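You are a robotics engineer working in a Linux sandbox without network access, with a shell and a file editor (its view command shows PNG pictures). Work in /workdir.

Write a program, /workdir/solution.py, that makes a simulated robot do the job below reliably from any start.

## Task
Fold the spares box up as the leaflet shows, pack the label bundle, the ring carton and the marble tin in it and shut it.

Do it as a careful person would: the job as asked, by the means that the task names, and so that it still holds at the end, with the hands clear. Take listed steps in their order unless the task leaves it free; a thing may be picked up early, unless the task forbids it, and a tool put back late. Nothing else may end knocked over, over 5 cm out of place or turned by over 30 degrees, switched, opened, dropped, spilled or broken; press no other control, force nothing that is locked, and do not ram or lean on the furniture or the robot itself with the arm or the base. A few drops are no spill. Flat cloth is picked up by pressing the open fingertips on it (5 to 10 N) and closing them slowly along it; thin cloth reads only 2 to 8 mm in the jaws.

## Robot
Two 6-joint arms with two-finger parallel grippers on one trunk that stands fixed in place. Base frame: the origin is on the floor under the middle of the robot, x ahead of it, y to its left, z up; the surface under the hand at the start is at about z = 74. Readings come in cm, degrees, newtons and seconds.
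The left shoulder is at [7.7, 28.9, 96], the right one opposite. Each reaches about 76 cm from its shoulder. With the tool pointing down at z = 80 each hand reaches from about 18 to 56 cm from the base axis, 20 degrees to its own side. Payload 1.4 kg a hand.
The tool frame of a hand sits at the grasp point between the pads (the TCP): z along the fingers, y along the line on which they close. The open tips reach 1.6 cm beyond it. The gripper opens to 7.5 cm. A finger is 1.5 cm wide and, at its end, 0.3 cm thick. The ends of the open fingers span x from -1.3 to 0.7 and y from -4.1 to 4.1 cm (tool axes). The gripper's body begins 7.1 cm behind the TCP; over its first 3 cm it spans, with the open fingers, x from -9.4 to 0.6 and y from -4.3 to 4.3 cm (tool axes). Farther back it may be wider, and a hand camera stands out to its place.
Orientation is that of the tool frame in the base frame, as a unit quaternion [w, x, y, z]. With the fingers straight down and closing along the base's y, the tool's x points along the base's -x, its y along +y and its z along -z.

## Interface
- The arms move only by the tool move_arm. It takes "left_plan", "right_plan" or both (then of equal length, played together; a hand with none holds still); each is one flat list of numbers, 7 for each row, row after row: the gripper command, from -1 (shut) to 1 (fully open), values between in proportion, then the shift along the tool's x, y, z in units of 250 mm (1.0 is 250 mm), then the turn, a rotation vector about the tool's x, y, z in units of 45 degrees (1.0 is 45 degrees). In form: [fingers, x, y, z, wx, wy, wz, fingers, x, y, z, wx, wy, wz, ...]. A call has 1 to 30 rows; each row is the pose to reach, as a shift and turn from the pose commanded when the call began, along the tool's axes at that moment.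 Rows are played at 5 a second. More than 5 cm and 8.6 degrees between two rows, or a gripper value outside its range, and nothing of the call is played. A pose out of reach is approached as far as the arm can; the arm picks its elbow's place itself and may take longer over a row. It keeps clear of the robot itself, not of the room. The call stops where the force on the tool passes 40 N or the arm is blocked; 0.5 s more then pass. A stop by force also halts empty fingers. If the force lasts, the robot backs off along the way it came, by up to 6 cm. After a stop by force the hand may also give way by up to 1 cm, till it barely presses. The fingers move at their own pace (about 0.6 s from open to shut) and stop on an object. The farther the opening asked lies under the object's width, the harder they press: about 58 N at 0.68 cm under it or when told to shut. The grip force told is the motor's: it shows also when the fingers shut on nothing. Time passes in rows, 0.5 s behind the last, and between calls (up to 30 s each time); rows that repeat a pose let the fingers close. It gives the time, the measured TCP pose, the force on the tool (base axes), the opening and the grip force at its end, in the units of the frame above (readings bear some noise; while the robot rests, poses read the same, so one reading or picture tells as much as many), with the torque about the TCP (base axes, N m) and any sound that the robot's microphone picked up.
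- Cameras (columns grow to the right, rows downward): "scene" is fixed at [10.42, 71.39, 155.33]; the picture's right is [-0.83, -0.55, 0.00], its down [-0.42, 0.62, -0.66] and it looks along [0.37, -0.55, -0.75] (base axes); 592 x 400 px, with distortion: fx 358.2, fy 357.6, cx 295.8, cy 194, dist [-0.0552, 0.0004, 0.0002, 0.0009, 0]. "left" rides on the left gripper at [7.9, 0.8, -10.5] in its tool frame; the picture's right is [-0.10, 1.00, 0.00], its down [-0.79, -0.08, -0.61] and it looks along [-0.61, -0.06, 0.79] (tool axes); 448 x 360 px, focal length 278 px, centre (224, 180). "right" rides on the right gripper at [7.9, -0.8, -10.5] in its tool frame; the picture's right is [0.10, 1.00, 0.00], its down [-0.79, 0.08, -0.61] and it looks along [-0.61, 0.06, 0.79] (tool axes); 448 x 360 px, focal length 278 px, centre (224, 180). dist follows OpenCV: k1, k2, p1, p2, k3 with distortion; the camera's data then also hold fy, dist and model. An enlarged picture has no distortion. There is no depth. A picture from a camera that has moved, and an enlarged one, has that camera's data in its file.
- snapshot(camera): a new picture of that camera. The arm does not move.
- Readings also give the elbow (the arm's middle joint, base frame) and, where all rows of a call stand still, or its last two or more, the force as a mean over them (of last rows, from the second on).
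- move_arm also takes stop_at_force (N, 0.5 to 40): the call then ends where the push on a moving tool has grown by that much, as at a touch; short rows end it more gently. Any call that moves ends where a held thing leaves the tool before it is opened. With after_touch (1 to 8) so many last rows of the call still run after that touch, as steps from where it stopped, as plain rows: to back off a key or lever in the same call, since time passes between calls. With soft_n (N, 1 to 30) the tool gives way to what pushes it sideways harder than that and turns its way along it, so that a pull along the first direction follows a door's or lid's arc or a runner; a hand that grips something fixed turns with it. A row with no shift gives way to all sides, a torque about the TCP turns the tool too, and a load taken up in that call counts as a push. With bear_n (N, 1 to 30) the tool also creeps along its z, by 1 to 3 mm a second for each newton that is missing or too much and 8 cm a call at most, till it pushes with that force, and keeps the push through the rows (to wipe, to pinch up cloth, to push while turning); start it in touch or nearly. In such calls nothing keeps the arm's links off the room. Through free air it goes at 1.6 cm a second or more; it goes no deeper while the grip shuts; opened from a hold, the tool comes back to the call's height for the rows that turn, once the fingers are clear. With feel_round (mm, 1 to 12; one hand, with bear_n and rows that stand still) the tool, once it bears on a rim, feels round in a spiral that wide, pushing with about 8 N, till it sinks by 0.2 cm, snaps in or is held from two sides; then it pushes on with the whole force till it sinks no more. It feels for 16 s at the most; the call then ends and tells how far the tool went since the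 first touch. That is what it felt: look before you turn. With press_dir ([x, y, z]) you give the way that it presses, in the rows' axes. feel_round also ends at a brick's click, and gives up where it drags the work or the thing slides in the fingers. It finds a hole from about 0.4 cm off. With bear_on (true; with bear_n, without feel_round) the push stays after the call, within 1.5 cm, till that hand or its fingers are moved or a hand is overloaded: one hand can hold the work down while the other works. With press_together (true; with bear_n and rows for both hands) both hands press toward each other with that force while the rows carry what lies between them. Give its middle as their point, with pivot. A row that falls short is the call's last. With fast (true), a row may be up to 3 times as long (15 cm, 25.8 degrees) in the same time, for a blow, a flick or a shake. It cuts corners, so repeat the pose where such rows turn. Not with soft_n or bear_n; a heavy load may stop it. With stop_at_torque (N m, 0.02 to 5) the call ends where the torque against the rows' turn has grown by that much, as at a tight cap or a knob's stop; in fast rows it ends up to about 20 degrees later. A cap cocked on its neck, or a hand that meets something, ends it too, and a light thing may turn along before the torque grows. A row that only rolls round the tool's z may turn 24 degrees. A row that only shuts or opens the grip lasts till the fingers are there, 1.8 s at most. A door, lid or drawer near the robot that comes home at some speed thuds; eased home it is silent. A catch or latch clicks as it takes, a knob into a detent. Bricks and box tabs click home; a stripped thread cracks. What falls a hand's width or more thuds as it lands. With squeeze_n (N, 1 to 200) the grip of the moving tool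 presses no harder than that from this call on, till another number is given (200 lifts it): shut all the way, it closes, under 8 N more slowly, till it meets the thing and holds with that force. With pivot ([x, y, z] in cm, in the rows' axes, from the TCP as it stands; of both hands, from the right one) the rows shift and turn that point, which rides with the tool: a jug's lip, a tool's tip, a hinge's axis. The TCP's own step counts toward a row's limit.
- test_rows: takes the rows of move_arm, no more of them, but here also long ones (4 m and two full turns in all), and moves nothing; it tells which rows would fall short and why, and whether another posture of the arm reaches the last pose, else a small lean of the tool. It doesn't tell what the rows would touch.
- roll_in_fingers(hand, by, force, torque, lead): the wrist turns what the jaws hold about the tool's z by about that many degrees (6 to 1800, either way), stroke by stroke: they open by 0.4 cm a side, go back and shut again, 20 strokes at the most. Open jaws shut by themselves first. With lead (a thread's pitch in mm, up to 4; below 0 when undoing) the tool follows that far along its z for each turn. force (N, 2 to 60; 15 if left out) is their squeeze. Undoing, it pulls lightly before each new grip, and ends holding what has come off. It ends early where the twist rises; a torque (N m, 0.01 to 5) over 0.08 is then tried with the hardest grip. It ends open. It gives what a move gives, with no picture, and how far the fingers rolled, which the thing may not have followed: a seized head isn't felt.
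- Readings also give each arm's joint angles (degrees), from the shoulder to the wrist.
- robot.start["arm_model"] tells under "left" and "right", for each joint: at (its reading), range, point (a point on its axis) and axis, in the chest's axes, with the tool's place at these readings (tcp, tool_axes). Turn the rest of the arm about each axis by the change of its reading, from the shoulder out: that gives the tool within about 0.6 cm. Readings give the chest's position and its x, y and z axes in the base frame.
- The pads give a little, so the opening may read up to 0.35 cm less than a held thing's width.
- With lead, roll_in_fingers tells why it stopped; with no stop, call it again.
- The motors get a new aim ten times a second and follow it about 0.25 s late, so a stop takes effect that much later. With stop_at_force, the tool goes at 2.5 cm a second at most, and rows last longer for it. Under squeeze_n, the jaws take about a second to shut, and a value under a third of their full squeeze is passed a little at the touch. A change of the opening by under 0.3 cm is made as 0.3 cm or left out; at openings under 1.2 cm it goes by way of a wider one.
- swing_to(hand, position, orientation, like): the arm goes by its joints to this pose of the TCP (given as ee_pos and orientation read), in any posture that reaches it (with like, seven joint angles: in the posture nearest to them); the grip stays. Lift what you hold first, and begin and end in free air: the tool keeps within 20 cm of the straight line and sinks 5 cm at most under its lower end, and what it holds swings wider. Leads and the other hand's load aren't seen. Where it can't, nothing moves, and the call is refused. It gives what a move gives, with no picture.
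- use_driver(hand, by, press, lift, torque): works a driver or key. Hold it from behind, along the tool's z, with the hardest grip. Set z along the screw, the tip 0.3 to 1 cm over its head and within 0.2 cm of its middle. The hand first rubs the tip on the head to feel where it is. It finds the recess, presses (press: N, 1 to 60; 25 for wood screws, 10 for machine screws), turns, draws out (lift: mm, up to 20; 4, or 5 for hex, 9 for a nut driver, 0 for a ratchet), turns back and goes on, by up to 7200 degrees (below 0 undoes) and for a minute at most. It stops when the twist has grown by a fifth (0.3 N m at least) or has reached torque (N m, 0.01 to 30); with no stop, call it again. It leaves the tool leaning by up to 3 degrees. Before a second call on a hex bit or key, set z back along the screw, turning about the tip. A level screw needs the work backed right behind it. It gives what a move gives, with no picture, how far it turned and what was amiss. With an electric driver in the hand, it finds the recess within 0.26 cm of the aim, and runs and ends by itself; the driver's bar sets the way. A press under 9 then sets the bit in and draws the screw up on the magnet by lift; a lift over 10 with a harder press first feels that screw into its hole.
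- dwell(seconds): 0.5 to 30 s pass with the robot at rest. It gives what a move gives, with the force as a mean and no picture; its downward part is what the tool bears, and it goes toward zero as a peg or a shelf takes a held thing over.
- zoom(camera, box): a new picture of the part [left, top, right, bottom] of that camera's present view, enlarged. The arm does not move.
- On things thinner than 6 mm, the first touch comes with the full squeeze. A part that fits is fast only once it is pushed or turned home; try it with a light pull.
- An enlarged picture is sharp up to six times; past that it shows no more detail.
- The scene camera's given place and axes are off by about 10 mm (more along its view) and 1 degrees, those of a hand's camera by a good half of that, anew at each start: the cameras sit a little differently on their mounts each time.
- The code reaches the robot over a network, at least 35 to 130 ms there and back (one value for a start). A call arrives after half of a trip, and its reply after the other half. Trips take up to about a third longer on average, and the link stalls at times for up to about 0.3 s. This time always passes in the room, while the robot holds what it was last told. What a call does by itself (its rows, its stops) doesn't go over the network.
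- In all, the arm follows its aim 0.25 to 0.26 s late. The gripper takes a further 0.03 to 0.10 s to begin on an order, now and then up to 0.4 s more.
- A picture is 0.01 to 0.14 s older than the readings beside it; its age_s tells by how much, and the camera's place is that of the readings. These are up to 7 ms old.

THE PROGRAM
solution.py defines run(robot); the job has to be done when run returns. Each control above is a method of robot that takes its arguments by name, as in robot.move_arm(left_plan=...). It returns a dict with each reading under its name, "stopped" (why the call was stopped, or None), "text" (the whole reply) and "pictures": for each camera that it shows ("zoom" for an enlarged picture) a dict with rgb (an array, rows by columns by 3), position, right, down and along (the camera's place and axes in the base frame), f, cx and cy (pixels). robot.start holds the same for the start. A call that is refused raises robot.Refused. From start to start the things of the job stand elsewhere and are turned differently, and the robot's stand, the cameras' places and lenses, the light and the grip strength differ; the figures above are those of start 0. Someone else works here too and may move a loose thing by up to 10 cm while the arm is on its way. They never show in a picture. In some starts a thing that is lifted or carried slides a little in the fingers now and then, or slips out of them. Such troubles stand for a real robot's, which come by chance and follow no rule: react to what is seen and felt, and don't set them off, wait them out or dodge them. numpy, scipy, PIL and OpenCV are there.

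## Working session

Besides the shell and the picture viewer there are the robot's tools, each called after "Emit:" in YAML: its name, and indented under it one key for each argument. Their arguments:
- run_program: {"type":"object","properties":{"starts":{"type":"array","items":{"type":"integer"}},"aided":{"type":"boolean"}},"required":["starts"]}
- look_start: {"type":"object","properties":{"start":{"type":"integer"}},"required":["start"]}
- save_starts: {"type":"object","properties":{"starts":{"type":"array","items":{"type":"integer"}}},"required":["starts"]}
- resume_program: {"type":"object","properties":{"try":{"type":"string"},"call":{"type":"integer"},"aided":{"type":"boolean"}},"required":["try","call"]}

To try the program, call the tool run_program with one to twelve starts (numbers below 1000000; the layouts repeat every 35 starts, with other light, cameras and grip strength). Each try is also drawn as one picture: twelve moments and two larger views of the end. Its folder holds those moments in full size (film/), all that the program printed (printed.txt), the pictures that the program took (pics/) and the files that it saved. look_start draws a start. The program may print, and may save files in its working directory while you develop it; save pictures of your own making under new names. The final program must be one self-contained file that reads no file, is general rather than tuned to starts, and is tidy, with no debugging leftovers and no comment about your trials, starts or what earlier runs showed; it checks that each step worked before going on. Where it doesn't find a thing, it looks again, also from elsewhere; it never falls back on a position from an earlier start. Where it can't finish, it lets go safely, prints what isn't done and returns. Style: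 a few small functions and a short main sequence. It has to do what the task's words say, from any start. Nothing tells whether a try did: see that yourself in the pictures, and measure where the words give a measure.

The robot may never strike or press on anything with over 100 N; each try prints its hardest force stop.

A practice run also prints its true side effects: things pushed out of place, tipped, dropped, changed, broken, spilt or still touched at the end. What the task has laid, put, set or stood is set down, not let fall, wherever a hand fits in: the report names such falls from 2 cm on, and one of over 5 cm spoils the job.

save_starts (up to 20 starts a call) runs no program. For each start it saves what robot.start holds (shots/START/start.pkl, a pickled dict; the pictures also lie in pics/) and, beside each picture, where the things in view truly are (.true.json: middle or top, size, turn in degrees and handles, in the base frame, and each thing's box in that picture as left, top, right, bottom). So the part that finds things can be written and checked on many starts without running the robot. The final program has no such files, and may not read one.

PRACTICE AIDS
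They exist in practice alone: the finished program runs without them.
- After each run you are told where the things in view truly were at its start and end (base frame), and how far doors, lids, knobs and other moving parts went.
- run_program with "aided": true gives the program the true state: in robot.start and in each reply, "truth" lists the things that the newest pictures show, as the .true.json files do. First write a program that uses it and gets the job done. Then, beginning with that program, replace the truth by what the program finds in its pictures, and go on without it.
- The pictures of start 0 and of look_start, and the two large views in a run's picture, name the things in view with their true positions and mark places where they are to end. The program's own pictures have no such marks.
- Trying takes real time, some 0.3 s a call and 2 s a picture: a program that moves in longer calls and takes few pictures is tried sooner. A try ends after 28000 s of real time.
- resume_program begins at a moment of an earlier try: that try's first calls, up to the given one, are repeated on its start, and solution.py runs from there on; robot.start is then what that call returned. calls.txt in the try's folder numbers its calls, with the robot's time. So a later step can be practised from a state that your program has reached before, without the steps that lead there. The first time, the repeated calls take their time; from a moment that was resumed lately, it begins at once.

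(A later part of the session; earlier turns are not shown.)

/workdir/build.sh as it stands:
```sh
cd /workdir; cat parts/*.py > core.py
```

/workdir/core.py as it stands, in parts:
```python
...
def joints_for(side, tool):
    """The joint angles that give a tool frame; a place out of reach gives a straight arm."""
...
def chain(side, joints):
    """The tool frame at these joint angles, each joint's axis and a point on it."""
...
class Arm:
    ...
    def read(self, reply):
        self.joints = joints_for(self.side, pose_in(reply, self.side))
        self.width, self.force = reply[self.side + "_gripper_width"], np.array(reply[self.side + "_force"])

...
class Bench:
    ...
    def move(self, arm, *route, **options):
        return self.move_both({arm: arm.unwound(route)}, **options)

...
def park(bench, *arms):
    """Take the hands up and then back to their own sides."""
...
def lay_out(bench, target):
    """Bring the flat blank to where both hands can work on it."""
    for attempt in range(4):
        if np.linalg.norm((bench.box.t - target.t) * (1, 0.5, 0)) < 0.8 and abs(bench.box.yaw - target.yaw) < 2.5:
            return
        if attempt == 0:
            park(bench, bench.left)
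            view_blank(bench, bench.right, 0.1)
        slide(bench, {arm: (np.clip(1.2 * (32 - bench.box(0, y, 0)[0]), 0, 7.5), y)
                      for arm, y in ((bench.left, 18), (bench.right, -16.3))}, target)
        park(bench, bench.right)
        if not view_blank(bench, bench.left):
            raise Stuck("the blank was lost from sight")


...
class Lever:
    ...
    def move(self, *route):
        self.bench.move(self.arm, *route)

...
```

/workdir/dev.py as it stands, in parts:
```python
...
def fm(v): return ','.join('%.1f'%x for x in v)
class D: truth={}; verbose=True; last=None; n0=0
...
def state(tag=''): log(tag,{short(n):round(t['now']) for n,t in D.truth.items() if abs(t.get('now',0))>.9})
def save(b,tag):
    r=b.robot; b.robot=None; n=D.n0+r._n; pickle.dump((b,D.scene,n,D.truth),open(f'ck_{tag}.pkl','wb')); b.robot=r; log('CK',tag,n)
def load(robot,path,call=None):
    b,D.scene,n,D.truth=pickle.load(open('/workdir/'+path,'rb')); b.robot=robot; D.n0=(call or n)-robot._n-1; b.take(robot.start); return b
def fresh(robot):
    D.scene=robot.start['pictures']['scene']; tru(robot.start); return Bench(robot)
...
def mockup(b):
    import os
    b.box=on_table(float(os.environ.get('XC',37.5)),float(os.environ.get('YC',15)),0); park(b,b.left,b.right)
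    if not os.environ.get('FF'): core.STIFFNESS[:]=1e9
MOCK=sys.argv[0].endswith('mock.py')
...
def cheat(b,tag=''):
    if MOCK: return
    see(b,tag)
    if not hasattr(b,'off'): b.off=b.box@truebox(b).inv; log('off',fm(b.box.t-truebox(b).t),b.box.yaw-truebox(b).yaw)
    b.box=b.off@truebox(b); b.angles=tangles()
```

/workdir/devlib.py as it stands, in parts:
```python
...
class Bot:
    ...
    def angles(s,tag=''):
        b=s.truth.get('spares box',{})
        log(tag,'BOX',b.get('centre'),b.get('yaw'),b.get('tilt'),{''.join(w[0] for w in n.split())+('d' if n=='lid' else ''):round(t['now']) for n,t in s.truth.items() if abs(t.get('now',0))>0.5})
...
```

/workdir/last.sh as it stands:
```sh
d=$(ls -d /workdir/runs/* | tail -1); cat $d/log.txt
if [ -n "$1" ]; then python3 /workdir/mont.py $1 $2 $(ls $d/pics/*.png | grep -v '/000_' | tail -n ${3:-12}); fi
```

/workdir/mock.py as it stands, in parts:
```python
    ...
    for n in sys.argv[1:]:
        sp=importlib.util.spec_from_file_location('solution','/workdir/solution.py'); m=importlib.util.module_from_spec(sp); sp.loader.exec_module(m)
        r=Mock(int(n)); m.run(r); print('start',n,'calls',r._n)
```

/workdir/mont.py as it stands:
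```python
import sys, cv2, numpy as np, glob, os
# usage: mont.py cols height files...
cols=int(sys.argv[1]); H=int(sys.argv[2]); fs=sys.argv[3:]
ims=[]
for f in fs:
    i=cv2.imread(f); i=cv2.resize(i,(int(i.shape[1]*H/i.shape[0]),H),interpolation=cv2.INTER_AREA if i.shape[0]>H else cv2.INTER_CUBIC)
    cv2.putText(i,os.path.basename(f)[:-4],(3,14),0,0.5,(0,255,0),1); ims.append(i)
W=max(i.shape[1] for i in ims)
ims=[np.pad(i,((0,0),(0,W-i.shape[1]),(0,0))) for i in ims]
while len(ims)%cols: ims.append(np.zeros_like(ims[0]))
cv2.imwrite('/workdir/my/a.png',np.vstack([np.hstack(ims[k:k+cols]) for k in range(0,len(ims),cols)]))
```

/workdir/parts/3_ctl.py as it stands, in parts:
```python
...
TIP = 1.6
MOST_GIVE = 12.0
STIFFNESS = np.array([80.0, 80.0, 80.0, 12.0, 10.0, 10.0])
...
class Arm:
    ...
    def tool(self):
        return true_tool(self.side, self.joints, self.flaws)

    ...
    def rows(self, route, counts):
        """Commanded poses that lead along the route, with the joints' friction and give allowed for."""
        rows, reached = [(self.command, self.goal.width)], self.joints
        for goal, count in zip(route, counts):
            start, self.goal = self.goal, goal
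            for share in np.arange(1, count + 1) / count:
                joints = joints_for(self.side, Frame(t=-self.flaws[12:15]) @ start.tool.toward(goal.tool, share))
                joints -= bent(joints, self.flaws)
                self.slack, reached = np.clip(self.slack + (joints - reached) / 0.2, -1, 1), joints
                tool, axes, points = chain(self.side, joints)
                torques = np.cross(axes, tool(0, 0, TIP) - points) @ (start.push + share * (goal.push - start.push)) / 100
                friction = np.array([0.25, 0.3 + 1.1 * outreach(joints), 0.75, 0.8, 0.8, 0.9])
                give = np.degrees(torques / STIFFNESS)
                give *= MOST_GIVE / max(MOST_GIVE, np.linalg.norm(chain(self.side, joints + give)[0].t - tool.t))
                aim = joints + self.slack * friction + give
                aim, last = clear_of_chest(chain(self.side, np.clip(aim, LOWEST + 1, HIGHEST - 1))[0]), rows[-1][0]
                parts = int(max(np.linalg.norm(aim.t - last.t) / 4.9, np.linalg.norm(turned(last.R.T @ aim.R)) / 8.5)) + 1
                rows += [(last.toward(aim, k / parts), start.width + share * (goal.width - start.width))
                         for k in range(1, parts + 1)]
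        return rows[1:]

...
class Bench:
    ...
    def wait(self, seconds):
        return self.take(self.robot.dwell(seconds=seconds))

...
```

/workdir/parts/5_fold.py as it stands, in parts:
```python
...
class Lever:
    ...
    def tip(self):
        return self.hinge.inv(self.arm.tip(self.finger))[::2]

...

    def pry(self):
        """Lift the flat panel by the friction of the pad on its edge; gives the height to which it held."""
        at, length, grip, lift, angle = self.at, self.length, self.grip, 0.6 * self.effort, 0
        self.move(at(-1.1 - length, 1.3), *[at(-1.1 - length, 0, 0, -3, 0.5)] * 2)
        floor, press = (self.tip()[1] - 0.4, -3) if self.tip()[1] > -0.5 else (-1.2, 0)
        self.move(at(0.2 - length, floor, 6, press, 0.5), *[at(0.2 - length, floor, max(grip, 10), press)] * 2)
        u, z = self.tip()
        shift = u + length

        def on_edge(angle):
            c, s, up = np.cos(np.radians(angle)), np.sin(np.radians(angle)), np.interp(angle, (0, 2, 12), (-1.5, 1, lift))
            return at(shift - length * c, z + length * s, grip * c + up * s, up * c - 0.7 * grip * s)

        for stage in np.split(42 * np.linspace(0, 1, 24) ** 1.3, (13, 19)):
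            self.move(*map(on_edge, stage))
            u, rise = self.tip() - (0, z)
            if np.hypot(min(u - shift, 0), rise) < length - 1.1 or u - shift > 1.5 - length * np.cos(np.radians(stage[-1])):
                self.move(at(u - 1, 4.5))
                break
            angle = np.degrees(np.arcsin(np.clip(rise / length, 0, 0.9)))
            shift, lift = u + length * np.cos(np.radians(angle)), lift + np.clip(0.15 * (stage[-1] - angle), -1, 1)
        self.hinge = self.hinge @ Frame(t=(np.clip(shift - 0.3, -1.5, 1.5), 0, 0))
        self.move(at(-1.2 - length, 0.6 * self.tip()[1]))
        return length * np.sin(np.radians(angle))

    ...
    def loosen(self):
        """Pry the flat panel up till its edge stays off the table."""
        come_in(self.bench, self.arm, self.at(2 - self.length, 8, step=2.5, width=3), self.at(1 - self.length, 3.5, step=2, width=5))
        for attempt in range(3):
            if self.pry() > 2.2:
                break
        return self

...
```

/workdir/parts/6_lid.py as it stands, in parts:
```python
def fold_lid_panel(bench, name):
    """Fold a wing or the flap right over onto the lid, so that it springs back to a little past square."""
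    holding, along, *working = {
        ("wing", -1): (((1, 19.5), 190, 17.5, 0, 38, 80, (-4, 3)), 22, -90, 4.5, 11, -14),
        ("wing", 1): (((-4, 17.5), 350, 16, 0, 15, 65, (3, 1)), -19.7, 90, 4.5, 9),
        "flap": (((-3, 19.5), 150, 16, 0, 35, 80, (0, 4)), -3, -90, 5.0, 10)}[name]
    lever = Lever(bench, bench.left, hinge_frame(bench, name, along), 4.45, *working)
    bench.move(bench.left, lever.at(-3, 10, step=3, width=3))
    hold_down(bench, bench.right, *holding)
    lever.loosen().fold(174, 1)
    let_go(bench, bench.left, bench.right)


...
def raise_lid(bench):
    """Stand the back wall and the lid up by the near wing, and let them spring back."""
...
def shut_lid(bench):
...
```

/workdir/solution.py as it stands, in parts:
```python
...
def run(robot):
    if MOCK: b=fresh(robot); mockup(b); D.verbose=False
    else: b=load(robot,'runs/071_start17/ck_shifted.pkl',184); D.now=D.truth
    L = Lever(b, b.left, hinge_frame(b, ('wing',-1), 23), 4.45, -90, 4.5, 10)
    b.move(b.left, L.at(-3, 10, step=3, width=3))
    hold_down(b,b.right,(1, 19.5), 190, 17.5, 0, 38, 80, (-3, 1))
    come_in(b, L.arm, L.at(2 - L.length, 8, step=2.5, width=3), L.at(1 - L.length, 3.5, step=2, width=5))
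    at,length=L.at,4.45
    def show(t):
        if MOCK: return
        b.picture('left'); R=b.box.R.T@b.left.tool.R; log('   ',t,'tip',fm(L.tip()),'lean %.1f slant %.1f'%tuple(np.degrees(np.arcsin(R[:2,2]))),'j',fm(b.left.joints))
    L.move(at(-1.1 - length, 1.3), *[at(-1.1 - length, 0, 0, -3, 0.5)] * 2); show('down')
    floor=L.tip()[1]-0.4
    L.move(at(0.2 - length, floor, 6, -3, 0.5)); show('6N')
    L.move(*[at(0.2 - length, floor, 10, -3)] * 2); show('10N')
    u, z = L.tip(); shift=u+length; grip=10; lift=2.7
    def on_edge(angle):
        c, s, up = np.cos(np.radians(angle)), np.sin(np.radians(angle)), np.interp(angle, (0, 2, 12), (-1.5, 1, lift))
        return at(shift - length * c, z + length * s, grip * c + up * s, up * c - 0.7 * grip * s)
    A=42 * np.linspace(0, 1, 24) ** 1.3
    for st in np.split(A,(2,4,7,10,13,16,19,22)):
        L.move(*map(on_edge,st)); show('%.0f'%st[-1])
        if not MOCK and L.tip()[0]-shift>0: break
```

Emit:
resume_program:
  try: "runs/071_start17"
  call: 184
  aided: true

```text
start 17: the program ran to its end; ended at 439 s after 18 calls; force stops 0; side effects: sp box lid is still touched; picture: runs/076_start17/film.png
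truly, at the start (base frame, cm): spares box middle [37.7, 15.2, 74.1], turned -9.0 degrees; label bundle middle [38.2, -11.5, 74.9], turned -142.0 degrees; spares box inside top [37.8, 15.3, 74.3], turned -9.0 degrees; ring carton middle [27.7, -28.0, 75.0], turned -120.0 degrees; marble tin middle [27.5, -10.7, 75.0], turned -42.0 degrees; spares box back wall middle [39.4, 25.6, 74.1], turned to 0.0 degrees (shut 90.0, open 0.0); spares box left side middle [25.1, 17.2, 74.1], turned to 0.0 degrees (shut 90.0, open 0.0); spares box front wall middle [36.1, 4.7, 74.1], turned to -0.0 degrees (shut 90.0, open 0.0); spares box left back ear middle [26.7, 27.5, 74.1], turned to 0.0 degrees (shut 90.0, open 0.0); spares box wall top middle [35.6, 1.8, 74.1], turned to -0.0 degrees (shut 90.0, open 0.0); spares box right side middle [50.4, 13.2, 74.1], turned to 0.0 degrees (shut 90.0, open 0.0); spares box left front ear middle [23.4, 6.8, 74.1], turned to -0.0 degrees (shut 90.0, open 0.0); spares box inner wall middle [35.1, -1.1, 74.1], turned to 0.0 degrees (shut 90.0, open 0.0); spares box right back ear middle [52.0, 23.6, 74.1], turned to 0.0 degrees (shut 90.0, open 0.0); spares box right front ear middle [48.7, 2.8, 74.1], turned to -0.0 degrees (shut 90.0, open 0.0); spares box lid middle [40.9, 35.6, 74.1], turned to 0.0 degrees (shut 90.0, open 0.0)
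truly, at the end (base frame, cm): spares box middle [38.0, 4.5, 74.2], turned 0.0 degrees; label bundle middle [38.2, -11.5, 74.9], turned -142.0 degrees; spares box inside top [38.0, 4.7, 74.3], turned 0.0 degrees; ring carton middle [27.7, -28.0, 75.0], turned -120.0 degrees; marble tin middle [27.5, -10.7, 75.0], turned -42.0 degrees; spares box lid middle [38.1, 25.1, 74.1], turned to 0.0 degrees (shut 90.0, open 0.0); spares box back wall middle [38.0, 15.1, 74.2], turned to -0.1 degrees (shut 90.0, open 0.0); spares box left lid wing middle [26.4, 25.5, 74.1], turned to 0.0 degrees (shut 90.0, open 0.0); spares box lid flap middle [38.2, 34.7, 74.2], turned to 0.1 degrees (shut 90.0, open 0.0); spares box right lid wing middle [49.8, 25.4, 74.2], turned to 0.1 degrees (shut 90.0, open 0.0); spares box right back ear middle [45.3, 12.3, 76.8], turned to 84.4 degrees (shut 90.0, open 0.0); spares box left back ear middle [30.7, 12.5, 76.8], turned to 82.0 degrees (shut 90.0, open 0.0); spares box right side middle [48.2, 4.4, 76.8], turned to 89.2 degrees (shut 90.0, open 0.0); spares box left side middle [27.8, 4.5, 76.8], turned to 89.2 degrees (shut 90.0, open 0.0); spares box wall top middle [37.9, -3.1, 79.5], turned to 90.1 degrees (shut 90.0, open 0.0); spares box front wall middle [37.9, -3.4, 76.8], turned to 89.5 degrees (shut 90.0, open 0.0)
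truly, parts that move: spares box back wall turns from 90 (shut) to 0 (open) degrees: 0 at the start, -0.1 to 0 on the way, -0.1 at the end; spares box left side turns from 90 (shut) to 0 (open) degrees: 0 at the start, 0 to 89.2 on the way, 89.2 at the end; spares box front wall turns from 90 (shut) to 0 (open) degrees: -0 at the start, -0 to 89.5 on the way, 89.5 at the end; spares box left back ear turns from 90 (shut) to 0 (open) degrees: 0 at the start, 0 to 82 on the way, 82 at the end; spares box wall top turns from 90 (shut) to 0 (open) degrees: -0 at the start, -0 to 90.1 on the way, 90.1 at the end; spares box right side turns from 90 (shut) to 0 (open) degrees: 0 at the start, 0 to 89.2 on the way, 89.2 at the end; spares box left front ear turns from 90 (shut) to 0 (open) degrees: -0 at the start, -0 to -0 on the way, -0 at the end; spares box inner wall turns from 90 (shut) to 0 (open) degrees: 0 at the start, 0 to 89.1 on the way, 89.1 at the end
```

```bash
cd /workdir; ./last.sh 4 270 12
```

```text
184 run l -11.4,23.0,10.1 e-0.1,0.0,-0.1 F2,-1,0 w3.0 [37.7,4.0 0] wt=90 fw=90 iw=89 rfe=90 lbe=82 ls=89 rs=89
186 come_in r -0.1,19.3,-0.1 e-1.1,-0.2,-0.4 F2,-3,18 w0.0 [37.8,4.5 0] rbe=84
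187 come_in l -11.2,23.1,3.6 e-0.5,0.1,-0.2 F-0,-1,2 w5.0 
188 run l -12.5,23.0,0.2 e-1.0,0.0,-0.3 F-1,0,10 w7.5 
    down tip -6.5,-0.2 lean 6.1 slant 0.2 j 3.4,8.2,158.1,8.8,1.7,-86.3
190 run l -12.2,23.0,0.0 e-2.0,-0.0,0.1 F-10,5,19 w7.5 
    6N tip -6.3,-0.2 lean 3.6 slant -0.1 j 3.3,11.1,154.8,11.7,1.6,-85.8
192 run l -12.1,23.0,0.0 e-1.9,0.0,0.1 F-13,6,22 w7.5 
    10N tip -6.2,-0.2 lean 3.6 slant 0.1 j 3.2,11.1,154.7,11.8,1.9,-86.0
194 run l -10.2,23.2,0.7 e1.9,0.2,0.3 F-3,-0,-2 w7.5 [38.0,4.5 0] 
    1 tip -4.2,-0.0 lean 11.1 slant 0.6 j 3.4,7.8,157.8,4.5,1.8,-86.7
196 run l -10.2,23.2,1.0 e2.0,0.2,0.4 F-5,0,-4 w7.5 llw=3
    3 tip -4.2,0.2 lean 11.3 slant 0.6 j 3.4,6.9,157.8,5.2,1.8,-86.6
198 run l -10.1,23.2,1.3 e2.0,0.2,0.4 F-6,1,-4 w7.5 llw=8
    7 tip -4.1,0.6 lean 11.6 slant 0.6 j 3.4,5.6,157.8,6.2,1.7,-86.4
200 run l -5.6,23.4,3.6 e6.5,0.4,2.3 F1,-1,-2 w7.5 llw=0
    12 tip 0.6,2.3 lean 20.3 slant 0.5 j 3.5,3.2,155.2,2.5,1.0,-86.9
```

```bash
cd /workdir; python3 - <<'E'
s=open('solution.py').read()
s=s.replace("""    floor=L.tip()[1]-0.4
    L.move(at(0.2 - length, floor, 6, -3, 0.5)); show('6N')
    L.move(*[at(0.2 - length, floor, 10, -3)] * 2); show('10N')
""","""    floor=L.tip()[1]
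    L.move(at(0.2 - length, floor, 5, -2, 0.5)); show('6N')
    u=L.tip()[0]
    L.move(at(u + 0.2, floor - 0.4, 5, -3),*[at(u + 0.2, floor-0.4, 10, -3)] * 2); show('10N')
""")
open('solution.py','w').write(s)
E
```

```text
(no output)
```

Emit:
resume_program:
  try: "runs/071_start17"
  call: 184
  aided: true

```text
start 17: the program ran to its end; ended at 440 s after 18 calls; force stops 0; side effects: sp box lid is still touched; picture: runs/077_start17/film.png
truly, at the start (base frame, cm): spares box middle [37.7, 15.2, 74.1], turned -9.0 degrees; label bundle middle [38.2, -11.5, 74.9], turned -142.0 degrees; spares box inside top [37.8, 15.3, 74.3], turned -9.0 degrees; ring carton middle [27.7, -28.0, 75.0], turned -120.0 degrees; marble tin middle [27.5, -10.7, 75.0], turned -42.0 degrees; spares box back wall middle [39.4, 25.6, 74.1], turned to 0.0 degrees (shut 90.0, open 0.0); spares box left side middle [25.1, 17.2, 74.1], turned to 0.0 degrees (shut 90.0, open 0.0); spares box front wall middle [36.1, 4.7, 74.1], turned to -0.0 degrees (shut 90.0, open 0.0); spares box left back ear middle [26.7, 27.5, 74.1], turned to 0.0 degrees (shut 90.0, open 0.0); spares box wall top middle [35.6, 1.8, 74.1], turned to -0.0 degrees (shut 90.0, open 0.0); spares box right side middle [50.4, 13.2, 74.1], turned to 0.0 degrees (shut 90.0, open 0.0); spares box left front ear middle [23.4, 6.8, 74.1], turned to -0.0 degrees (shut 90.0, open 0.0); spares box inner wall middle [35.1, -1.1, 74.1], turned to 0.0 degrees (shut 90.0, open 0.0); spares box right back ear middle [52.0, 23.6, 74.1], turned to 0.0 degrees (shut 90.0, open 0.0); spares box right front ear middle [48.7, 2.8, 74.1], turned to -0.0 degrees (shut 90.0, open 0.0); spares box lid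 middle [40.9, 35.6, 74.1], turned to 0.0 degrees (shut 90.0, open 0.0)
truly, at the end (base frame, cm): spares box middle [37.9, 4.5, 74.2], turned 0.0 degrees; label bundle middle [38.2, -11.5, 74.9], turned -142.0 degrees; spares box inside top [37.9, 4.6, 74.3], turned 0.0 degrees; ring carton middle [27.7, -28.0, 75.0], turned -120.0 degrees; marble tin middle [27.5, -10.7, 75.0], turned -42.0 degrees; spares box lid middle [38.0, 25.1, 74.1], turned to 0.0 degrees (shut 90.0, open 0.0); spares box back wall middle [38.0, 15.1, 74.1], turned to -0.0 degrees (shut 90.0, open 0.0); spares box left lid wing middle [26.3, 25.5, 74.2], turned to 0.1 degrees (shut 90.0, open 0.0); spares box lid flap middle [38.1, 34.7, 74.2], turned to 0.1 degrees (shut 90.0, open 0.0); spares box right lid wing middle [49.8, 25.4, 74.2], turned to 0.1 degrees (shut 90.0, open 0.0); spares box right back ear middle [45.2, 12.3, 76.8], turned to 84.4 degrees (shut 90.0, open 0.0); spares box left back ear middle [30.7, 12.5, 76.8], turned to 82.0 degrees (shut 90.0, open 0.0); spares box right side middle [48.1, 4.4, 76.8], turned to 89.2 degrees (shut 90.0, open 0.0); spares box left side middle [27.7, 4.5, 76.8], turned to 89.2 degrees (shut 90.0, open 0.0); spares box wall top middle [37.9, -3.1, 79.5], turned to 90.1 degrees (shut 90.0, open 0.0); spares box front wall middle [37.9, -3.5, 76.8], turned to 89.5 degrees (shut 90.0, open 0.0)
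truly, parts that move: spares box back wall turns from 90 (shut) to 0 (open) degrees: 0 at the start, 0 to 0 on the way, -0 at the end; spares box left side turns from 90 (shut) to 0 (open) degrees: 0 at the start, 0 to 89.2 on the way, 89.2 at the end; spares box front wall turns from 90 (shut) to 0 (open) degrees: -0 at the start, -0 to 89.5 on the way, 89.5 at the end; spares box left back ear turns from 90 (shut) to 0 (open) degrees: 0 at the start, 0 to 82 on the way, 82 at the end; spares box wall top turns from 90 (shut) to 0 (open) degrees: -0 at the start, -0 to 90.1 on the way, 90.1 at the end; spares box right side turns from 90 (shut) to 0 (open) degrees: 0 at the start, 0 to 89.2 on the way, 89.2 at the end; spares box left front ear turns from 90 (shut) to 0 (open) degrees: -0 at the start, -0 to -0 on the way, -0 at the end; spares box inner wall turns from 90 (shut) to 0 (open) degrees: 0 at the start, 0 to 89.1 on the way, 89.1 at the end
```

```bash
cd /workdir; ./last.sh 4 270 12
```

```text
184 run l -11.4,23.0,10.1 e-0.1,0.0,-0.1 F2,-1,0 w3.0 [37.7,4.0 0] wt=90 fw=90 iw=89 rfe=90 lbe=82 ls=89 rs=89
186 come_in r -0.1,19.3,-0.1 e-1.1,-0.2,-0.4 F2,-3,18 w0.0 [37.8,4.5 0] rbe=84
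187 come_in l -11.5,23.1,3.6 e-0.8,0.1,-0.3 F0,-1,2 w5.0 
188 run l -12.5,23.0,0.2 e-0.9,-0.0,-0.3 F-1,0,8 w7.5 
    down tip -6.5,-0.2 lean 5.9 slant 0.2 j 3.2,8.5,157.7,9.0,1.7,-86.0
190 run l -12.2,23.0,0.1 e-2.0,-0.0,-0.3 F-9,3,9 w7.5 
    6N tip -6.3,-0.2 lean 3.7 slant -0.1 j 3.3,10.8,155.0,11.6,1.6,-86.0
192 run l -12.2,23.1,0.3 e-0.1,0.1,0.4 F-7,2,12 w7.5 
    10N tip -6.2,-0.1 lean 7.4 slant 0.2 j 3.8,7.7,158.5,7.5,1.6,-86.0
194 run l -10.2,23.3,0.8 e1.9,0.3,0.3 F-5,1,-3 w7.5 [37.9,4.5 0] 
    1 tip -4.2,0.0 lean 11.6 slant 0.6 j 3.6,7.3,158.3,3.9,1.7,-86.0
196 run l -10.2,23.2,1.0 e1.9,0.2,0.4 F-6,1,-4 w7.5 llw=4
    3 tip -4.2,0.2 lean 11.8 slant 0.5 j 3.5,6.4,158.4,4.6,1.6,-85.9
198 run l -10.2,23.2,1.3 e2.0,0.2,0.4 F-6,0,-6 w7.5 llw=8
    7 tip -4.1,0.6 lean 11.8 slant 0.5 j 3.6,5.4,158.1,5.9,1.6,-85.9
200 run l -3.4,23.3,4.8 e8.6,0.3,3.5 F2,-0,-0 w7.5 llw=0
    12 tip 2.9,3.2 lean 24.9 slant 0.2 j 3.6,2.6,154.3,-0.5,0.3,-86.9
```

```bash
cd /workdir; python3 - <<'E'
s=open('solution.py').read()
s=s.replace("""    floor=L.tip()[1]
    L.move(at(0.2 - length, floor, 5, -2, 0.5)); show('6N')
    u=L.tip()[0]
""","""    u,floor=L.tip()
    for forward in (5,7,9):
        L.move(at(u + 0.5, floor, forward/2, -2),*[at(u + 0.5, floor, forward, -2)]*2); show('%dN'%forward)
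        u=L.tip()[0]
        if u>-0.7-length: break
""").replace("'j',fm(b.left.joints)","'dj',fm(joints_for('left',b.left.command)-b.left.joints)")
open('solution.py','w').write(s)
E
```

```text
(no output)
```

Emit:
resume_program:
  try: "runs/071_start17"
  call: 184
  aided: true

```text
start 17: the program ran to its end; ended at 438 s after 13 calls; force stops 0; side effects: sp box lid is still touched; sp box left dust is still touched; picture: runs/078_start17/film.png
truly, at the start (base frame, cm): spares box middle [37.7, 15.2, 74.1], turned -9.0 degrees; label bundle middle [38.2, -11.5, 74.9], turned -142.0 degrees; spares box inside top [37.8, 15.3, 74.3], turned -9.0 degrees; ring carton middle [27.7, -28.0, 75.0], turned -120.0 degrees; marble tin middle [27.5, -10.7, 75.0], turned -42.0 degrees; spares box back wall middle [39.4, 25.6, 74.1], turned to 0.0 degrees (shut 90.0, open 0.0); spares box left side middle [25.1, 17.2, 74.1], turned to 0.0 degrees (shut 90.0, open 0.0); spares box front wall middle [36.1, 4.7, 74.1], turned to -0.0 degrees (shut 90.0, open 0.0); spares box left back ear middle [26.7, 27.5, 74.1], turned to 0.0 degrees (shut 90.0, open 0.0); spares box wall top middle [35.6, 1.8, 74.1], turned to -0.0 degrees (shut 90.0, open 0.0); spares box right side middle [50.4, 13.2, 74.1], turned to 0.0 degrees (shut 90.0, open 0.0); spares box left front ear middle [23.4, 6.8, 74.1], turned to -0.0 degrees (shut 90.0, open 0.0); spares box inner wall middle [35.1, -1.1, 74.1], turned to 0.0 degrees (shut 90.0, open 0.0); spares box right back ear middle [52.0, 23.6, 74.1], turned to 0.0 degrees (shut 90.0, open 0.0); spares box right front ear middle [48.7, 2.8, 74.1], turned to -0.0 degrees (shut 90.0, open 0.0); spares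 box lid middle [40.9, 35.6, 74.1], turned to 0.0 degrees (shut 90.0, open 0.0)
truly, at the end (base frame, cm): spares box middle [37.9, 4.5, 74.2], turned 0.0 degrees; label bundle middle [38.2, -11.5, 74.9], turned -142.0 degrees; spares box inside top [37.9, 4.7, 74.3], turned 0.0 degrees; ring carton middle [27.7, -28.0, 75.0], turned -120.0 degrees; marble tin middle [27.5, -10.7, 75.0], turned -42.0 degrees; spares box left lid wing middle [26.3, 25.5, 74.2], turned to 0.1 degrees (shut 90.0, open 0.0); spares box lid middle [38.0, 25.1, 74.1], turned to 0.0 degrees (shut 90.0, open 0.0); spares box back wall middle [38.0, 15.1, 74.1], turned to -0.0 degrees (shut 90.0, open 0.0); spares box right lid wing middle [49.8, 25.4, 74.2], turned to 0.1 degrees (shut 90.0, open 0.0); spares box right back ear middle [45.2, 12.3, 76.8], turned to 84.4 degrees (shut 90.0, open 0.0); spares box left back ear middle [30.7, 12.5, 76.8], turned to 82.0 degrees (shut 90.0, open 0.0); spares box lid flap middle [38.1, 34.7, 74.2], turned to 0.1 degrees (shut 90.0, open 0.0); spares box right side middle [48.1, 4.4, 76.8], turned to 89.2 degrees (shut 90.0, open 0.0); spares box left side middle [27.7, 4.6, 76.8], turned to 89.2 degrees (shut 90.0, open 0.0); spares box wall top middle [37.9, -3.1, 79.5], turned to 90.1 degrees (shut 90.0, open 0.0); spares box front wall middle [37.9, -3.4, 76.8], turned to 89.5 degrees (shut 90.0, open 0.0)
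truly, parts that move: spares box back wall turns from 90 (shut) to 0 (open) degrees: 0 at the start, 0 to 0 on the way, -0 at the end; spares box left side turns from 90 (shut) to 0 (open) degrees: 0 at the start, 0 to 89.2 on the way, 89.2 at the end; spares box front wall turns from 90 (shut) to 0 (open) degrees: -0 at the start, -0 to 89.5 on the way, 89.5 at the end; spares box left back ear turns from 90 (shut) to 0 (open) degrees: 0 at the start, 0 to 82 on the way, 82 at the end; spares box wall top turns from 90 (shut) to 0 (open) degrees: -0 at the start, -0 to 90.1 on the way, 90.1 at the end; spares box right side turns from 90 (shut) to 0 (open) degrees: 0 at the start, 0 to 89.2 on the way, 89.2 at the end; spares box left front ear turns from 90 (shut) to 0 (open) degrees: -0 at the start, -0 to -0 on the way, -0 at the end; spares box inner wall turns from 90 (shut) to 0 (open) degrees: 0 at the start, 0 to 89.1 on the way, 89.1 at the end
```

```bash
cd /workdir; ./last.sh 4 270 12
```

```text
184 run l -11.4,23.0,10.1 e-0.1,0.0,-0.1 F2,-1,0 w3.0 [37.7,4.0 0] wt=90 fw=90 iw=89 rfe=90 lbe=82 ls=89 rs=89
186 come_in r -0.1,19.3,-0.1 e-1.1,-0.2,-0.4 F2,-3,18 w0.0 [37.8,4.5 0] rbe=84
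187 come_in l -11.5,23.1,3.6 e-0.8,0.1,-0.3 F0,-1,2 w5.0 
188 run l -12.5,23.0,0.2 e-1.0,-0.0,-0.3 F-2,0,10 w7.5 
    down tip -6.6,-0.2 lean 6.2 slant 0.2 dj 0.0,0.9,0.5,-1.4,0.5,-0.2
190 run l -12.4,23.1,0.4 e-0.3,0.1,-0.0 F-2,1,4 w7.5 
    5N tip -6.4,-0.1 lean 7.3 slant 0.1 dj 0.2,-1.1,-0.7,-7.5,-0.8,-0.9
192 run l -10.3,23.2,0.7 e1.5,0.2,0.4 F-6,0,2 w7.5 [37.9,4.5 0] 
    7N tip -4.3,0.0 lean 10.7 slant 0.6 dj 0.2,0.1,-2.0,-7.5,-1.1,-1.2
194 run l -10.2,23.2,0.2 e-0.1,0.2,0.3 F-13,6,18 w7.5 
    10N tip -4.2,-0.2 lean 6.7 slant 0.2 dj -0.4,0.0,-2.5,-14.5,-0.7,-3.6
STUCK stopped in row 2 (left hand): the arm was blocked (hand on something outside); the commanded pose is now the measured one []
run:28 move:714 move:496 mb:36 move_both:510 Stuck('stopped in row 2 (left hand): the arm was blocked (hand on something outside); the commanded pose is now the measured one')
```

```bash
cd /workdir; python3 - <<'E'
s=open('solution.py').read()
s=s.replace("at(u + 0.2, floor-0.4, 10, -3)","at(u, floor-0.3, 8, -3)").replace("at(u + 0.2, floor - 0.4, 5, -3)","at(u, floor - 0.3, 5, -3)").replace("grip=10","grip=9")
open('solution.py','w').write(s)
E
```

```text
(no output)
```

Emit:
resume_program:
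  try: "runs/071_start17"
  call: 184
  aided: true

```text
start 17: the program ran to its end; ended at 442 s after 22 calls; force stops 0; side effects: sp box lid is still touched; picture: runs/079_start17/film.png
truly, at the start (base frame, cm): spares box middle [37.7, 15.2, 74.1], turned -9.0 degrees; label bundle middle [38.2, -11.5, 74.9], turned -142.0 degrees; spares box inside top [37.8, 15.3, 74.3], turned -9.0 degrees; ring carton middle [27.7, -28.0, 75.0], turned -120.0 degrees; marble tin middle [27.5, -10.7, 75.0], turned -42.0 degrees; spares box back wall middle [39.4, 25.6, 74.1], turned to 0.0 degrees (shut 90.0, open 0.0); spares box left side middle [25.1, 17.2, 74.1], turned to 0.0 degrees (shut 90.0, open 0.0); spares box front wall middle [36.1, 4.7, 74.1], turned to -0.0 degrees (shut 90.0, open 0.0); spares box left back ear middle [26.7, 27.5, 74.1], turned to 0.0 degrees (shut 90.0, open 0.0); spares box wall top middle [35.6, 1.8, 74.1], turned to -0.0 degrees (shut 90.0, open 0.0); spares box right side middle [50.4, 13.2, 74.1], turned to 0.0 degrees (shut 90.0, open 0.0); spares box left front ear middle [23.4, 6.8, 74.1], turned to -0.0 degrees (shut 90.0, open 0.0); spares box inner wall middle [35.1, -1.1, 74.1], turned to 0.0 degrees (shut 90.0, open 0.0); spares box right back ear middle [52.0, 23.6, 74.1], turned to 0.0 degrees (shut 90.0, open 0.0); spares box right front ear middle [48.7, 2.8, 74.1], turned to -0.0 degrees (shut 90.0, open 0.0); spares box lid middle [40.9, 35.6, 74.1], turned to 0.0 degrees (shut 90.0, open 0.0)
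truly, at the end (base frame, cm): spares box middle [38.0, 4.6, 74.2], turned -1.0 degrees; label bundle middle [38.2, -11.5, 74.9], turned -142.0 degrees; spares box inside top [38.0, 4.7, 74.3], turned -1.0 degrees; ring carton middle [27.7, -28.0, 75.0], turned -120.0 degrees; marble tin middle [27.5, -10.7, 75.0], turned -42.0 degrees; spares box lid middle [38.2, 25.2, 74.1], turned to 0.0 degrees (shut 90.0, open 0.0); spares box back wall middle [38.1, 15.1, 74.1], turned to -0.0 degrees (shut 90.0, open 0.0); spares box lid flap middle [38.3, 34.8, 74.2], turned to 0.1 degrees (shut 90.0, open 0.0); spares box left lid wing middle [26.5, 25.6, 74.2], turned to 2.3 degrees (shut 90.0, open 0.0); spares box right lid wing middle [49.9, 25.4, 74.2], turned to 0.1 degrees (shut 90.0, open 0.0); spares box right back ear middle [45.3, 12.4, 76.8], turned to 84.4 degrees (shut 90.0, open 0.0); spares box left back ear middle [30.8, 12.6, 76.8], turned to 82.0 degrees (shut 90.0, open 0.0); spares box right side middle [48.2, 4.5, 76.8], turned to 89.2 degrees (shut 90.0, open 0.0); spares box left side middle [27.8, 4.7, 76.8], turned to 89.2 degrees (shut 90.0, open 0.0); spares box wall top middle [37.9, -3.0, 79.5], turned to 90.1 degrees (shut 90.0, open 0.0); spares box front wall middle [37.9, -3.4, 76.8], turned to 89.5 degrees (shut 90.0, open 0.0)
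truly, parts that move: spares box back wall turns from 90 (shut) to 0 (open) degrees: 0 at the start, 0 to 0 on the way, -0 at the end; spares box left side turns from 90 (shut) to 0 (open) degrees: 0 at the start, 0 to 89.2 on the way, 89.2 at the end; spares box front wall turns from 90 (shut) to 0 (open) degrees: -0 at the start, -0 to 89.5 on the way, 89.5 at the end; spares box left back ear turns from 90 (shut) to 0 (open) degrees: 0 at the start, 0 to 82 on the way, 82 at the end; spares box wall top turns from 90 (shut) to 0 (open) degrees: -0 at the start, -0 to 90.1 on the way, 90.1 at the end; spares box right side turns from 90 (shut) to 0 (open) degrees: 0 at the start, 0 to 89.2 on the way, 89.2 at the end; spares box left front ear turns from 90 (shut) to 0 (open) degrees: -0 at the start, -0 to -0 on the way, -0 at the end; spares box inner wall turns from 90 (shut) to 0 (open) degrees: 0 at the start, 0 to 89.1 on the way, 89.1 at the end
```

```bash
cd /workdir; ./last.sh 4 270 12 | tail -n +8
```

```text
192 run l -10.5,23.2,0.4 e0.1,0.2,0.3 F-9,2,10 w7.5 
    10N tip -4.5,-0.1 lean 7.9 slant 0.0 dj -0.6,0.7,-2.6,-10.6,-0.4,-3.0
194 run l -10.4,23.1,0.4 e0.1,0.1,-0.0 F-8,3,2 w7.5 
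    1 tip -4.4,-0.1 lean 8.0 slant 0.2 dj -0.3,-1.8,-3.2,-10.4,-1.1,-3.0
196 run l -10.4,23.1,0.5 e0.1,0.1,-0.1 F-8,2,-4 w7.5 llw=2
    3 tip -4.4,0.0 lean 8.0 slant 0.4 dj -0.0,-2.6,-3.3,-10.1,-1.8,-2.4
198 run l -10.3,23.2,0.9 e0.2,0.2,-0.1 F-9,1,-4 w7.5 llw=6
    7 tip -4.3,0.4 lean 8.2 slant 0.3 dj -0.2,-2.6,-3.6,-10.2,-1.8,-1.8
200 run l -10.0,23.3,1.3 e0.4,0.3,-0.1 F-9,2,-5 w7.5 [38.0,4.5 0] llw=10
    12 tip -4.0,0.7 lean 8.7 slant 0.8 dj -0.1,-2.8,-3.8,-9.9,-2.3,-2.9
202 run l -9.8,23.4,1.7 e0.5,0.4,-0.1 F-8,1,-6 w7.5 [38.0,4.6 0] llw=15
    18 tip -3.8,1.1 lean 9.0 slant 1.0 dj -0.2,-2.5,-4.0,-9.4,-2.3,-2.5
204 run l -2.0,23.4,5.7 e8.1,0.4,3.5 F1,1,-0 w7.5 [38.0,4.6 -1] llw=2
    24 tip 4.3,4.2 lean 23.5 slant 0.5 dj -0.2,-0.5,0.5,-0.9,-0.6,-0.8
```

```bash
cd /workdir; python3 - <<'E'
s=open('parts/5_fold.py').read()
old=s[s.index("    def pry(self):"):s.index("        u, z = self.tip()\n        shift = u + length")]
new='''    def meet_edge(self):
        """Set the fingertip on the table and bring its pad hard against the panel's edge."""
        at, length = self.at, self.length
        self.move(at(-1.1 - length, 1.3), *[at(-1.1 - length, 0, 0, -3, 0.5)] * 2)
        u, z = self.tip()
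        floor, press = (z, -2) if z > -0.6 else (-0.9, 0)
        for forward in (6, 8, 9):
            self.move(*[at(u + 0.5, floor, forward * share, press) for share in (0.5, 1, 1)])
            u = self.tip()[0]
            if u > -0.7 - length:
                break
        self.move(*[at(u, floor - 0.3, self.grip * share, 1.5 * press) for share in (0.6, 0.9, 0.9)])

    def pry(self):
        """Lift the flat panel by the friction of the pad on its edge; gives the height to which it held."""
        at, length, grip, lift, angle = self.at, self.length, self.grip, 0.6 * self.effort, 0
        self.meet_edge()
'''
s=s.replace(old,new).replace("for attempt in range(3):\n            if self.pry()","for attempt in range(4):\n            if self.pry()")
open('parts/5_fold.py','w').write(s)
s=open('parts/3_ctl.py').read()
s=s.replace("give *= MOST_GIVE / max(MOST_GIVE, np.linalg.norm(chain(self.side, joints + give)[0].t - tool.t))","give *= MOST_GIVE / max(MOST_GIVE, *abs(give), np.linalg.norm(chain(self.side, joints + give)[0].t - tool.t))")
s=s.replace("MOST_GIVE = 12.0","MOST_GIVE = 11.8")
open('parts/3_ctl.py','w').write(s)
s=open('parts/6_lid.py').read()
s=s.replace("(((1, 19.5), 190, 17.5, 0, 38, 80, (-4, 3)), 22, -90, 4.5, 11, -14)","(((1, 19.5), 190, 17.5, 0, 38, 80, (-3, 1)), 23, -90, 4.5, 10)")
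open('parts/6_lid.py','w').write(s)
E
sh build.sh
cat > solution.py <<'E'
import sys; sys.path.insert(0,'/workdir')
from dev import *
@guard
def run(robot):
    if MOCK: b=fresh(robot); mockup(b); D.verbose=False
    else: b=load(robot,'runs/071_start17/ck_shifted.pkl',184); D.now=D.truth
    for name in (('wing',-1),('wing',1),'flap'):
        fold_lid_panel(b,name); cheat(b); state()
        D.verbose=False
        if not MOCK and b.angles[name]<90: return
    save(b,'wings'); D.verbose=True
    raise_lid(b); park(b,b.left)
    cheat(b); state(); save(b,'raised')
    shut_lid(b); cheat(b); b.wait(5); cheat(b); state()
E
FF=1 GAP=2.0 YC=4 python3 mock.py 17
```

```text
call 71 limit left 1.0 7 [38. 32. 96.] [-21.  33.  78.  87.  48. -30.]
start 17 calls 96
```

Emit:
resume_program:
  try: "runs/071_start17"
  call: 184
  aided: true

```text
start 17: the program ran to its end; ended at 620 s after 89 calls; force stops 0; side effects: sp box is still touched; picture: runs/080_start17/film.png
truly, at the start (base frame, cm): spares box middle [37.7, 15.2, 74.1], turned -9.0 degrees; label bundle middle [38.2, -11.5, 74.9], turned -142.0 degrees; spares box inside top [37.8, 15.3, 74.3], turned -9.0 degrees; ring carton middle [27.7, -28.0, 75.0], turned -120.0 degrees; marble tin middle [27.5, -10.7, 75.0], turned -42.0 degrees; spares box back wall middle [39.4, 25.6, 74.1], turned to 0.0 degrees (shut 90.0, open 0.0); spares box left side middle [25.1, 17.2, 74.1], turned to 0.0 degrees (shut 90.0, open 0.0); spares box front wall middle [36.1, 4.7, 74.1], turned to -0.0 degrees (shut 90.0, open 0.0); spares box left back ear middle [26.7, 27.5, 74.1], turned to 0.0 degrees (shut 90.0, open 0.0); spares box wall top middle [35.6, 1.8, 74.1], turned to -0.0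 degrees (shut 90.0, open 0.0); spares box right side middle [50.4, 13.2, 74.1], turned to 0.0 degrees (shut 90.0, open 0.0); spares box left front ear middle [23.4, 6.8, 74.1], turned to -0.0 degrees (shut 90.0, open 0.0); spares box inner wall middle [35.1, -1.1, 74.1], turned to 0.0 degrees (shut 90.0, open 0.0); spares box right back ear middle [52.0, 23.6, 74.1], turned to 0.0 degrees (shut 90.0, open 0.0); spares box right front ear middle [48.7, 2.8, 74.1], turned to -0.0 degrees (shut 90.0, open 0.0); spares box lid middle [40.9, 35.6, 74.1], turned to 0.0 degrees (shut 90.0, open 0.0)
truly, at the end (base frame, cm): spares box middle [39.3, 6.2, 74.1], turned -4.0 degrees; label bundle middle [38.2, -11.5, 74.9], turned -142.0 degrees; spares box inside top [39.4, 6.4, 74.3], turned -4.0 degrees; ring carton middle [27.7, -28.0, 75.0], turned -120.0 degrees; marble tin middle [27.5, -10.7, 75.0], turned -42.0 degrees; spares box inner wall middle [38.8, -1.0, 76.8], turned to 89.2 degrees (shut 90.0, open 0.0); spares box front wall middle [38.7, -1.7, 76.8], turned to 89.5 degrees (shut 90.0, open 0.0); spares box right front ear middle [46.0, -1.9, 76.8], turned to 89.6 degrees (shut 90.0, open 0.0); spares box wall top middle [38.8, -1.4, 79.5], turned to 90.1 degrees (shut 90.0, open 0.0); spares box right side middle [49.5, 5.4, 76.8], turned to 89.2 degrees (shut 90.0, open 0.0); spares box right back ear middle [47.2, 13.4, 76.8], turned to 84.9 degrees (shut 90.0, open 0.0); spares box left back ear middle [32.7, 14.7, 76.8], turned to 82.5 degrees (shut 90.0, open 0.0); spares box left side middle [29.2, 7.0, 76.8], turned to 89.2 degrees (shut 90.0, open 0.0); spares box back wall middle [40.1, 16.7, 74.8], turned to 13.8 degrees (shut 90.0, open 0.0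); spares box left lid wing middle [31.4, 27.1, 78.9], turned to 95.3 degrees (shut 90.0, open 0.0); spares box lid middle [40.9, 26.5, 76.9], turned to -2.4 degrees (shut 90.0, open 0.0)
truly, parts that move: spares box back wall turns from 90 (shut) to 0 (open) degrees: 0 at the start, 0 to 39.5 on the way, 13.8 at the end; spares box left side turns from 90 (shut) to 0 (open) degrees: 0 at the start, 0 to 89.2 on the way, 89.2 at the end; spares box front wall turns from 90 (shut) to 0 (open) degrees: -0 at the start, -0 to 89.5 on the way, 89.5 at the end; spares box left back ear turns from 90 (shut) to 0 (open) degrees: 0 at the start, 0 to 85.3 on the way, 82.5 at the end; spares box wall top turns from 90 (shut) to 0 (open) degrees: -0 at the start, -0 to 90.1 on the way, 90.1 at the end; spares box right side turns from 90 (shut) to 0 (open) degrees: 0 at the start, 0 to 89.2 on the way, 89.2 at the end; spares box left front ear turns from 90 (shut) to 0 (open) degrees: -0 at the start, -0 to -0 on the way, -0 at the end; spares box inner wall turns from 90 (shut) to 0 (open) degrees: 0 at the start, 0 to 89.2 on the way, 89.2 at the end
```

```bash
cd /workdir; ./last.sh 4 270 16
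```

```text
184 fold_lid_ l -11.4,23.0,10.1 e-0.1,0.0,-0.1 F2,-1,0 w3.0 [37.7,4.0 0] wt=90 fw=90 iw=89 rfe=90 lbe=82 ls=89 rs=89
186 come_in r -0.2,19.3,-0.2 e-1.2,-0.2,-0.4 F1,-3,18 w0.0 [37.8,4.3 0] rbe=84
187 come_in l -11.2,23.1,3.6 e-0.5,0.1,-0.2 F0,-0,2 w5.0 [37.8,4.4 0] 
188 meet_edge l -12.5,23.0,0.2 e-1.0,-0.0,-0.3 F-1,3,11 w7.5 
189 meet_edge l -10.6,23.2,0.7 e1.4,0.2,0.3 F-3,0,-0 w7.5 
190 meet_edge l -10.5,23.1,0.4 e0.1,0.1,0.3 F-9,2,7 w7.5 
191 pry l -9.6,23.4,1.6 e0.6,0.4,-0.2 F-8,2,-4 w7.5 [38.1,4.5 -1] llw=14
192 pry l -0.9,23.4,5.9 e8.3,0.4,3.3 F1,0,-2 w7.5 [38.2,4.5 -1] llw=0
193 pry l -1.2,23.1,4.9 e0.4,0.1,-0.1 F-1,-0,1 w7.5 
194 pry l -11.5,22.9,3.0 e-0.2,-0.1,-0.2 F2,-0,-1 w7.5 
195 meet_edge l -12.3,23.0,0.2 e-1.1,0.0,-0.3 F-0,-0,8 w7.5 
196 meet_edge l -9.9,23.4,0.8 e1.9,0.4,0.5 F-2,-1,-2 w7.5 
197 meet_edge l -9.7,23.3,0.3 e0.1,0.3,0.3 F-10,3,9 w7.5 
198 pry l -9.2,23.4,1.5 e0.3,0.4,-0.2 F-9,3,-6 w7.5 [38.3,4.5 -1] llw=14
199 pry l -0.6,23.4,5.8 e8.1,0.4,3.1 F-1,0,-2 w7.5 [38.4,4.6 -1] llw=0
200 pry l -0.9,23.1,5.0 e0.4,0.1,-0.1 F-3,-1,1 w7.5 
201 pry l -11.1,23.0,3.1 e-0.2,-0.0,-0.1 F2,-1,-1 w7.5 
202 meet_edge l -11.8,23.2,0.2 e-1.0,0.2,-0.3 F-0,2,9 w7.5 
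203 meet_edge l -9.4,23.3,0.8 e1.9,0.3,0.5 F-2,-1,-1 w7.5 [38.4,4.6 -2] 
204 meet_edge l -9.2,23.2,0.4 e0.1,0.2,0.3 F-10,3,8 w7.5 
205 pry l -8.9,23.3,1.5 e0.1,0.3,-0.2 F-9,2,-5 w7.5 llw=15
206 pry l -8.4,23.3,2.4 e0.1,0.3,-0.2 F-8,1,-3 w7.5 [38.5,4.6 -2] llw=28
207 pry l -1.4,23.5,5.7 e6.3,0.5,2.4 F3,1,-1 w7.5 llw=12
208 pry l -1.9,23.0,5.1 e0.4,-0.0,0.0 F-3,1,1 w7.5 
209 pry l -10.6,23.0,3.0 e-0.3,0.0,-0.3 F2,-1,-1 w7.5 
210 meet_edge l -11.3,23.0,0.2 e-1.0,-0.0,-0.3 F-2,0,9 w7.5 
211 meet_edge l -10.9,23.0,0.4 e-0.1,0.0,-0.0 F-3,1,2 w7.5 
212 meet_edge l -8.9,23.1,0.7 e1.6,0.1,0.3 F-8,-0,1 w7.5 
213 meet_edge l -8.8,23.0,0.3 e0.1,0.0,0.3 F-10,2,8 w7.5 
214 pry l -8.1,23.1,1.7 e0.4,0.1,-0.0 F-10,0,-2 w7.5 [38.6,4.6 -2] llw=30
215 pry l -7.4,23.0,2.6 e0.3,0.0,-0.0 F-9,0,-0 w7.5 llw=45
216 pry l -4.7,23.0,4.1 e2.2,-0.0,0.7 F-5,1,-3 w7.5 llw=88
217 pry l -5.4,23.2,5.3 e0.2,0.2,0.3 F0,1,-2 w7.5 llw=43
218 pry l -9.9,22.9,3.5 e-0.4,-0.1,0.1 F2,-1,-1 w7.5 
219 fold l -6.3,23.2,3.4 e0.1,0.2,-0.3 F-2,-1,-3 w3.0 [38.5,4.7 -2] llw=97
220 fold l -4.5,23.0,2.8 e-0.4,0.0,-0.4 F-2,2,3 w3.0 llw=133
221 fold l -3.9,23.0,1.0 e-0.6,0.0,-0.0 F-5,3,18 w2.2 llw=172
222 fold l -3.9,23.0,1.0 e-0.5,0.0,-0.0 F-9,3,22 w2.2 
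wait 
224 fold l -5.3,23.1,3.8 e0.6,0.1,0.1 F1,-0,-1 w2.9 llw=99
225 let_go l -5.5,23.2,9.2 e-0.2,0.0,-0.3 F-0,1,-3 w2.9 r 2.2,-16.3,10.0 e0.2,-0.1,0.2 F3,1,-0 w0.0 llw=95
see  
 {'ls': 89, 'fw': 90, 'lbe': 82, 'wt': 90, 'rs': 89, 'lfe': 90, 'iw': 89, 'rbe': 84, 'rfe': 90, 'llw': 95}
see  [38.7,4.9 -1] rlw=98
 {'ls': 89, 'fw': 90, 'lbe': 82, 'wt': 90, 'rs': 89, 'lfe': 90, 'iw': 89, 'rbe': 84, 'rfe': 90, 'llw': 95, 'rlw': 98}
see  [38.8,5.7 -1] lf=99
 {'ls': 89, 'fw': 90, 'lbe': 82, 'wt': 90, 'rs': 89, 'lfe': 90, 'iw': 89, 'rbe': 84, 'rfe': 90, 'llw': 95, 'rlw': 98, 'lf': 99}
CK wings 264
265 raise_lid l -9.4,20.1,10.0 e-0.1,0.1,-0.1 F3,-0,0 w4.1 
267 come_in r 3.2,-2.1,-0.1 e-0.8,-0.6,-0.3 F-2,-2,20 w0.0 
268 raise_lid l -9.8,20.0,2.0 e-0.5,0.0,-0.1 F0,1,1 w4.1 [38.9,5.7 -1] 
269 raise_lid l -8.9,19.9,2.1 e0.3,-0.1,-0.1 F-2,1,-0 w1.7 llw=98
270 raise_lid l -8.6,15.4,9.7 e0.7,0.9,-0.8 F1,2,-8 w0.3 [39.1,5.9 -3 T1] ld=-7 lbe=85 bw=39
STUCK stopped in row 9 (left hand): the held thing left the tool; the commanded pose is now the measured one []
run:12 raise_lid:939 move:496 mb:36 move_both:510 Stuck('stopped in row 9 (left hand): the held thing left the tool; the commanded pose is now the measured one')
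```

```bash
cd /workdir; ls runs/080_start17/pics runs/080_start17/film | head -30; python3 mont.py 2 420 $(ls runs/080_start17/pics/*.png | tail -2) $(ls runs/080_start17/film/*.png | tail -2)
```

```text
runs/080_start17/film:
00_416s.png
01_439s.png
02_463s.png
03_463s.png
04_489s.png
05_516s.png
06_544s.png
07_573s.png
08_609s.png
09_609s.png
10_617s.png
11_620s.png

runs/080_start17/pics:
233_zoom.json
233_zoom.png
279_zoom.json
279_zoom.png
300_zoom.json
300_zoom.png
320_zoom.json
320_zoom.png
328_scene.json
328_scene.png
```

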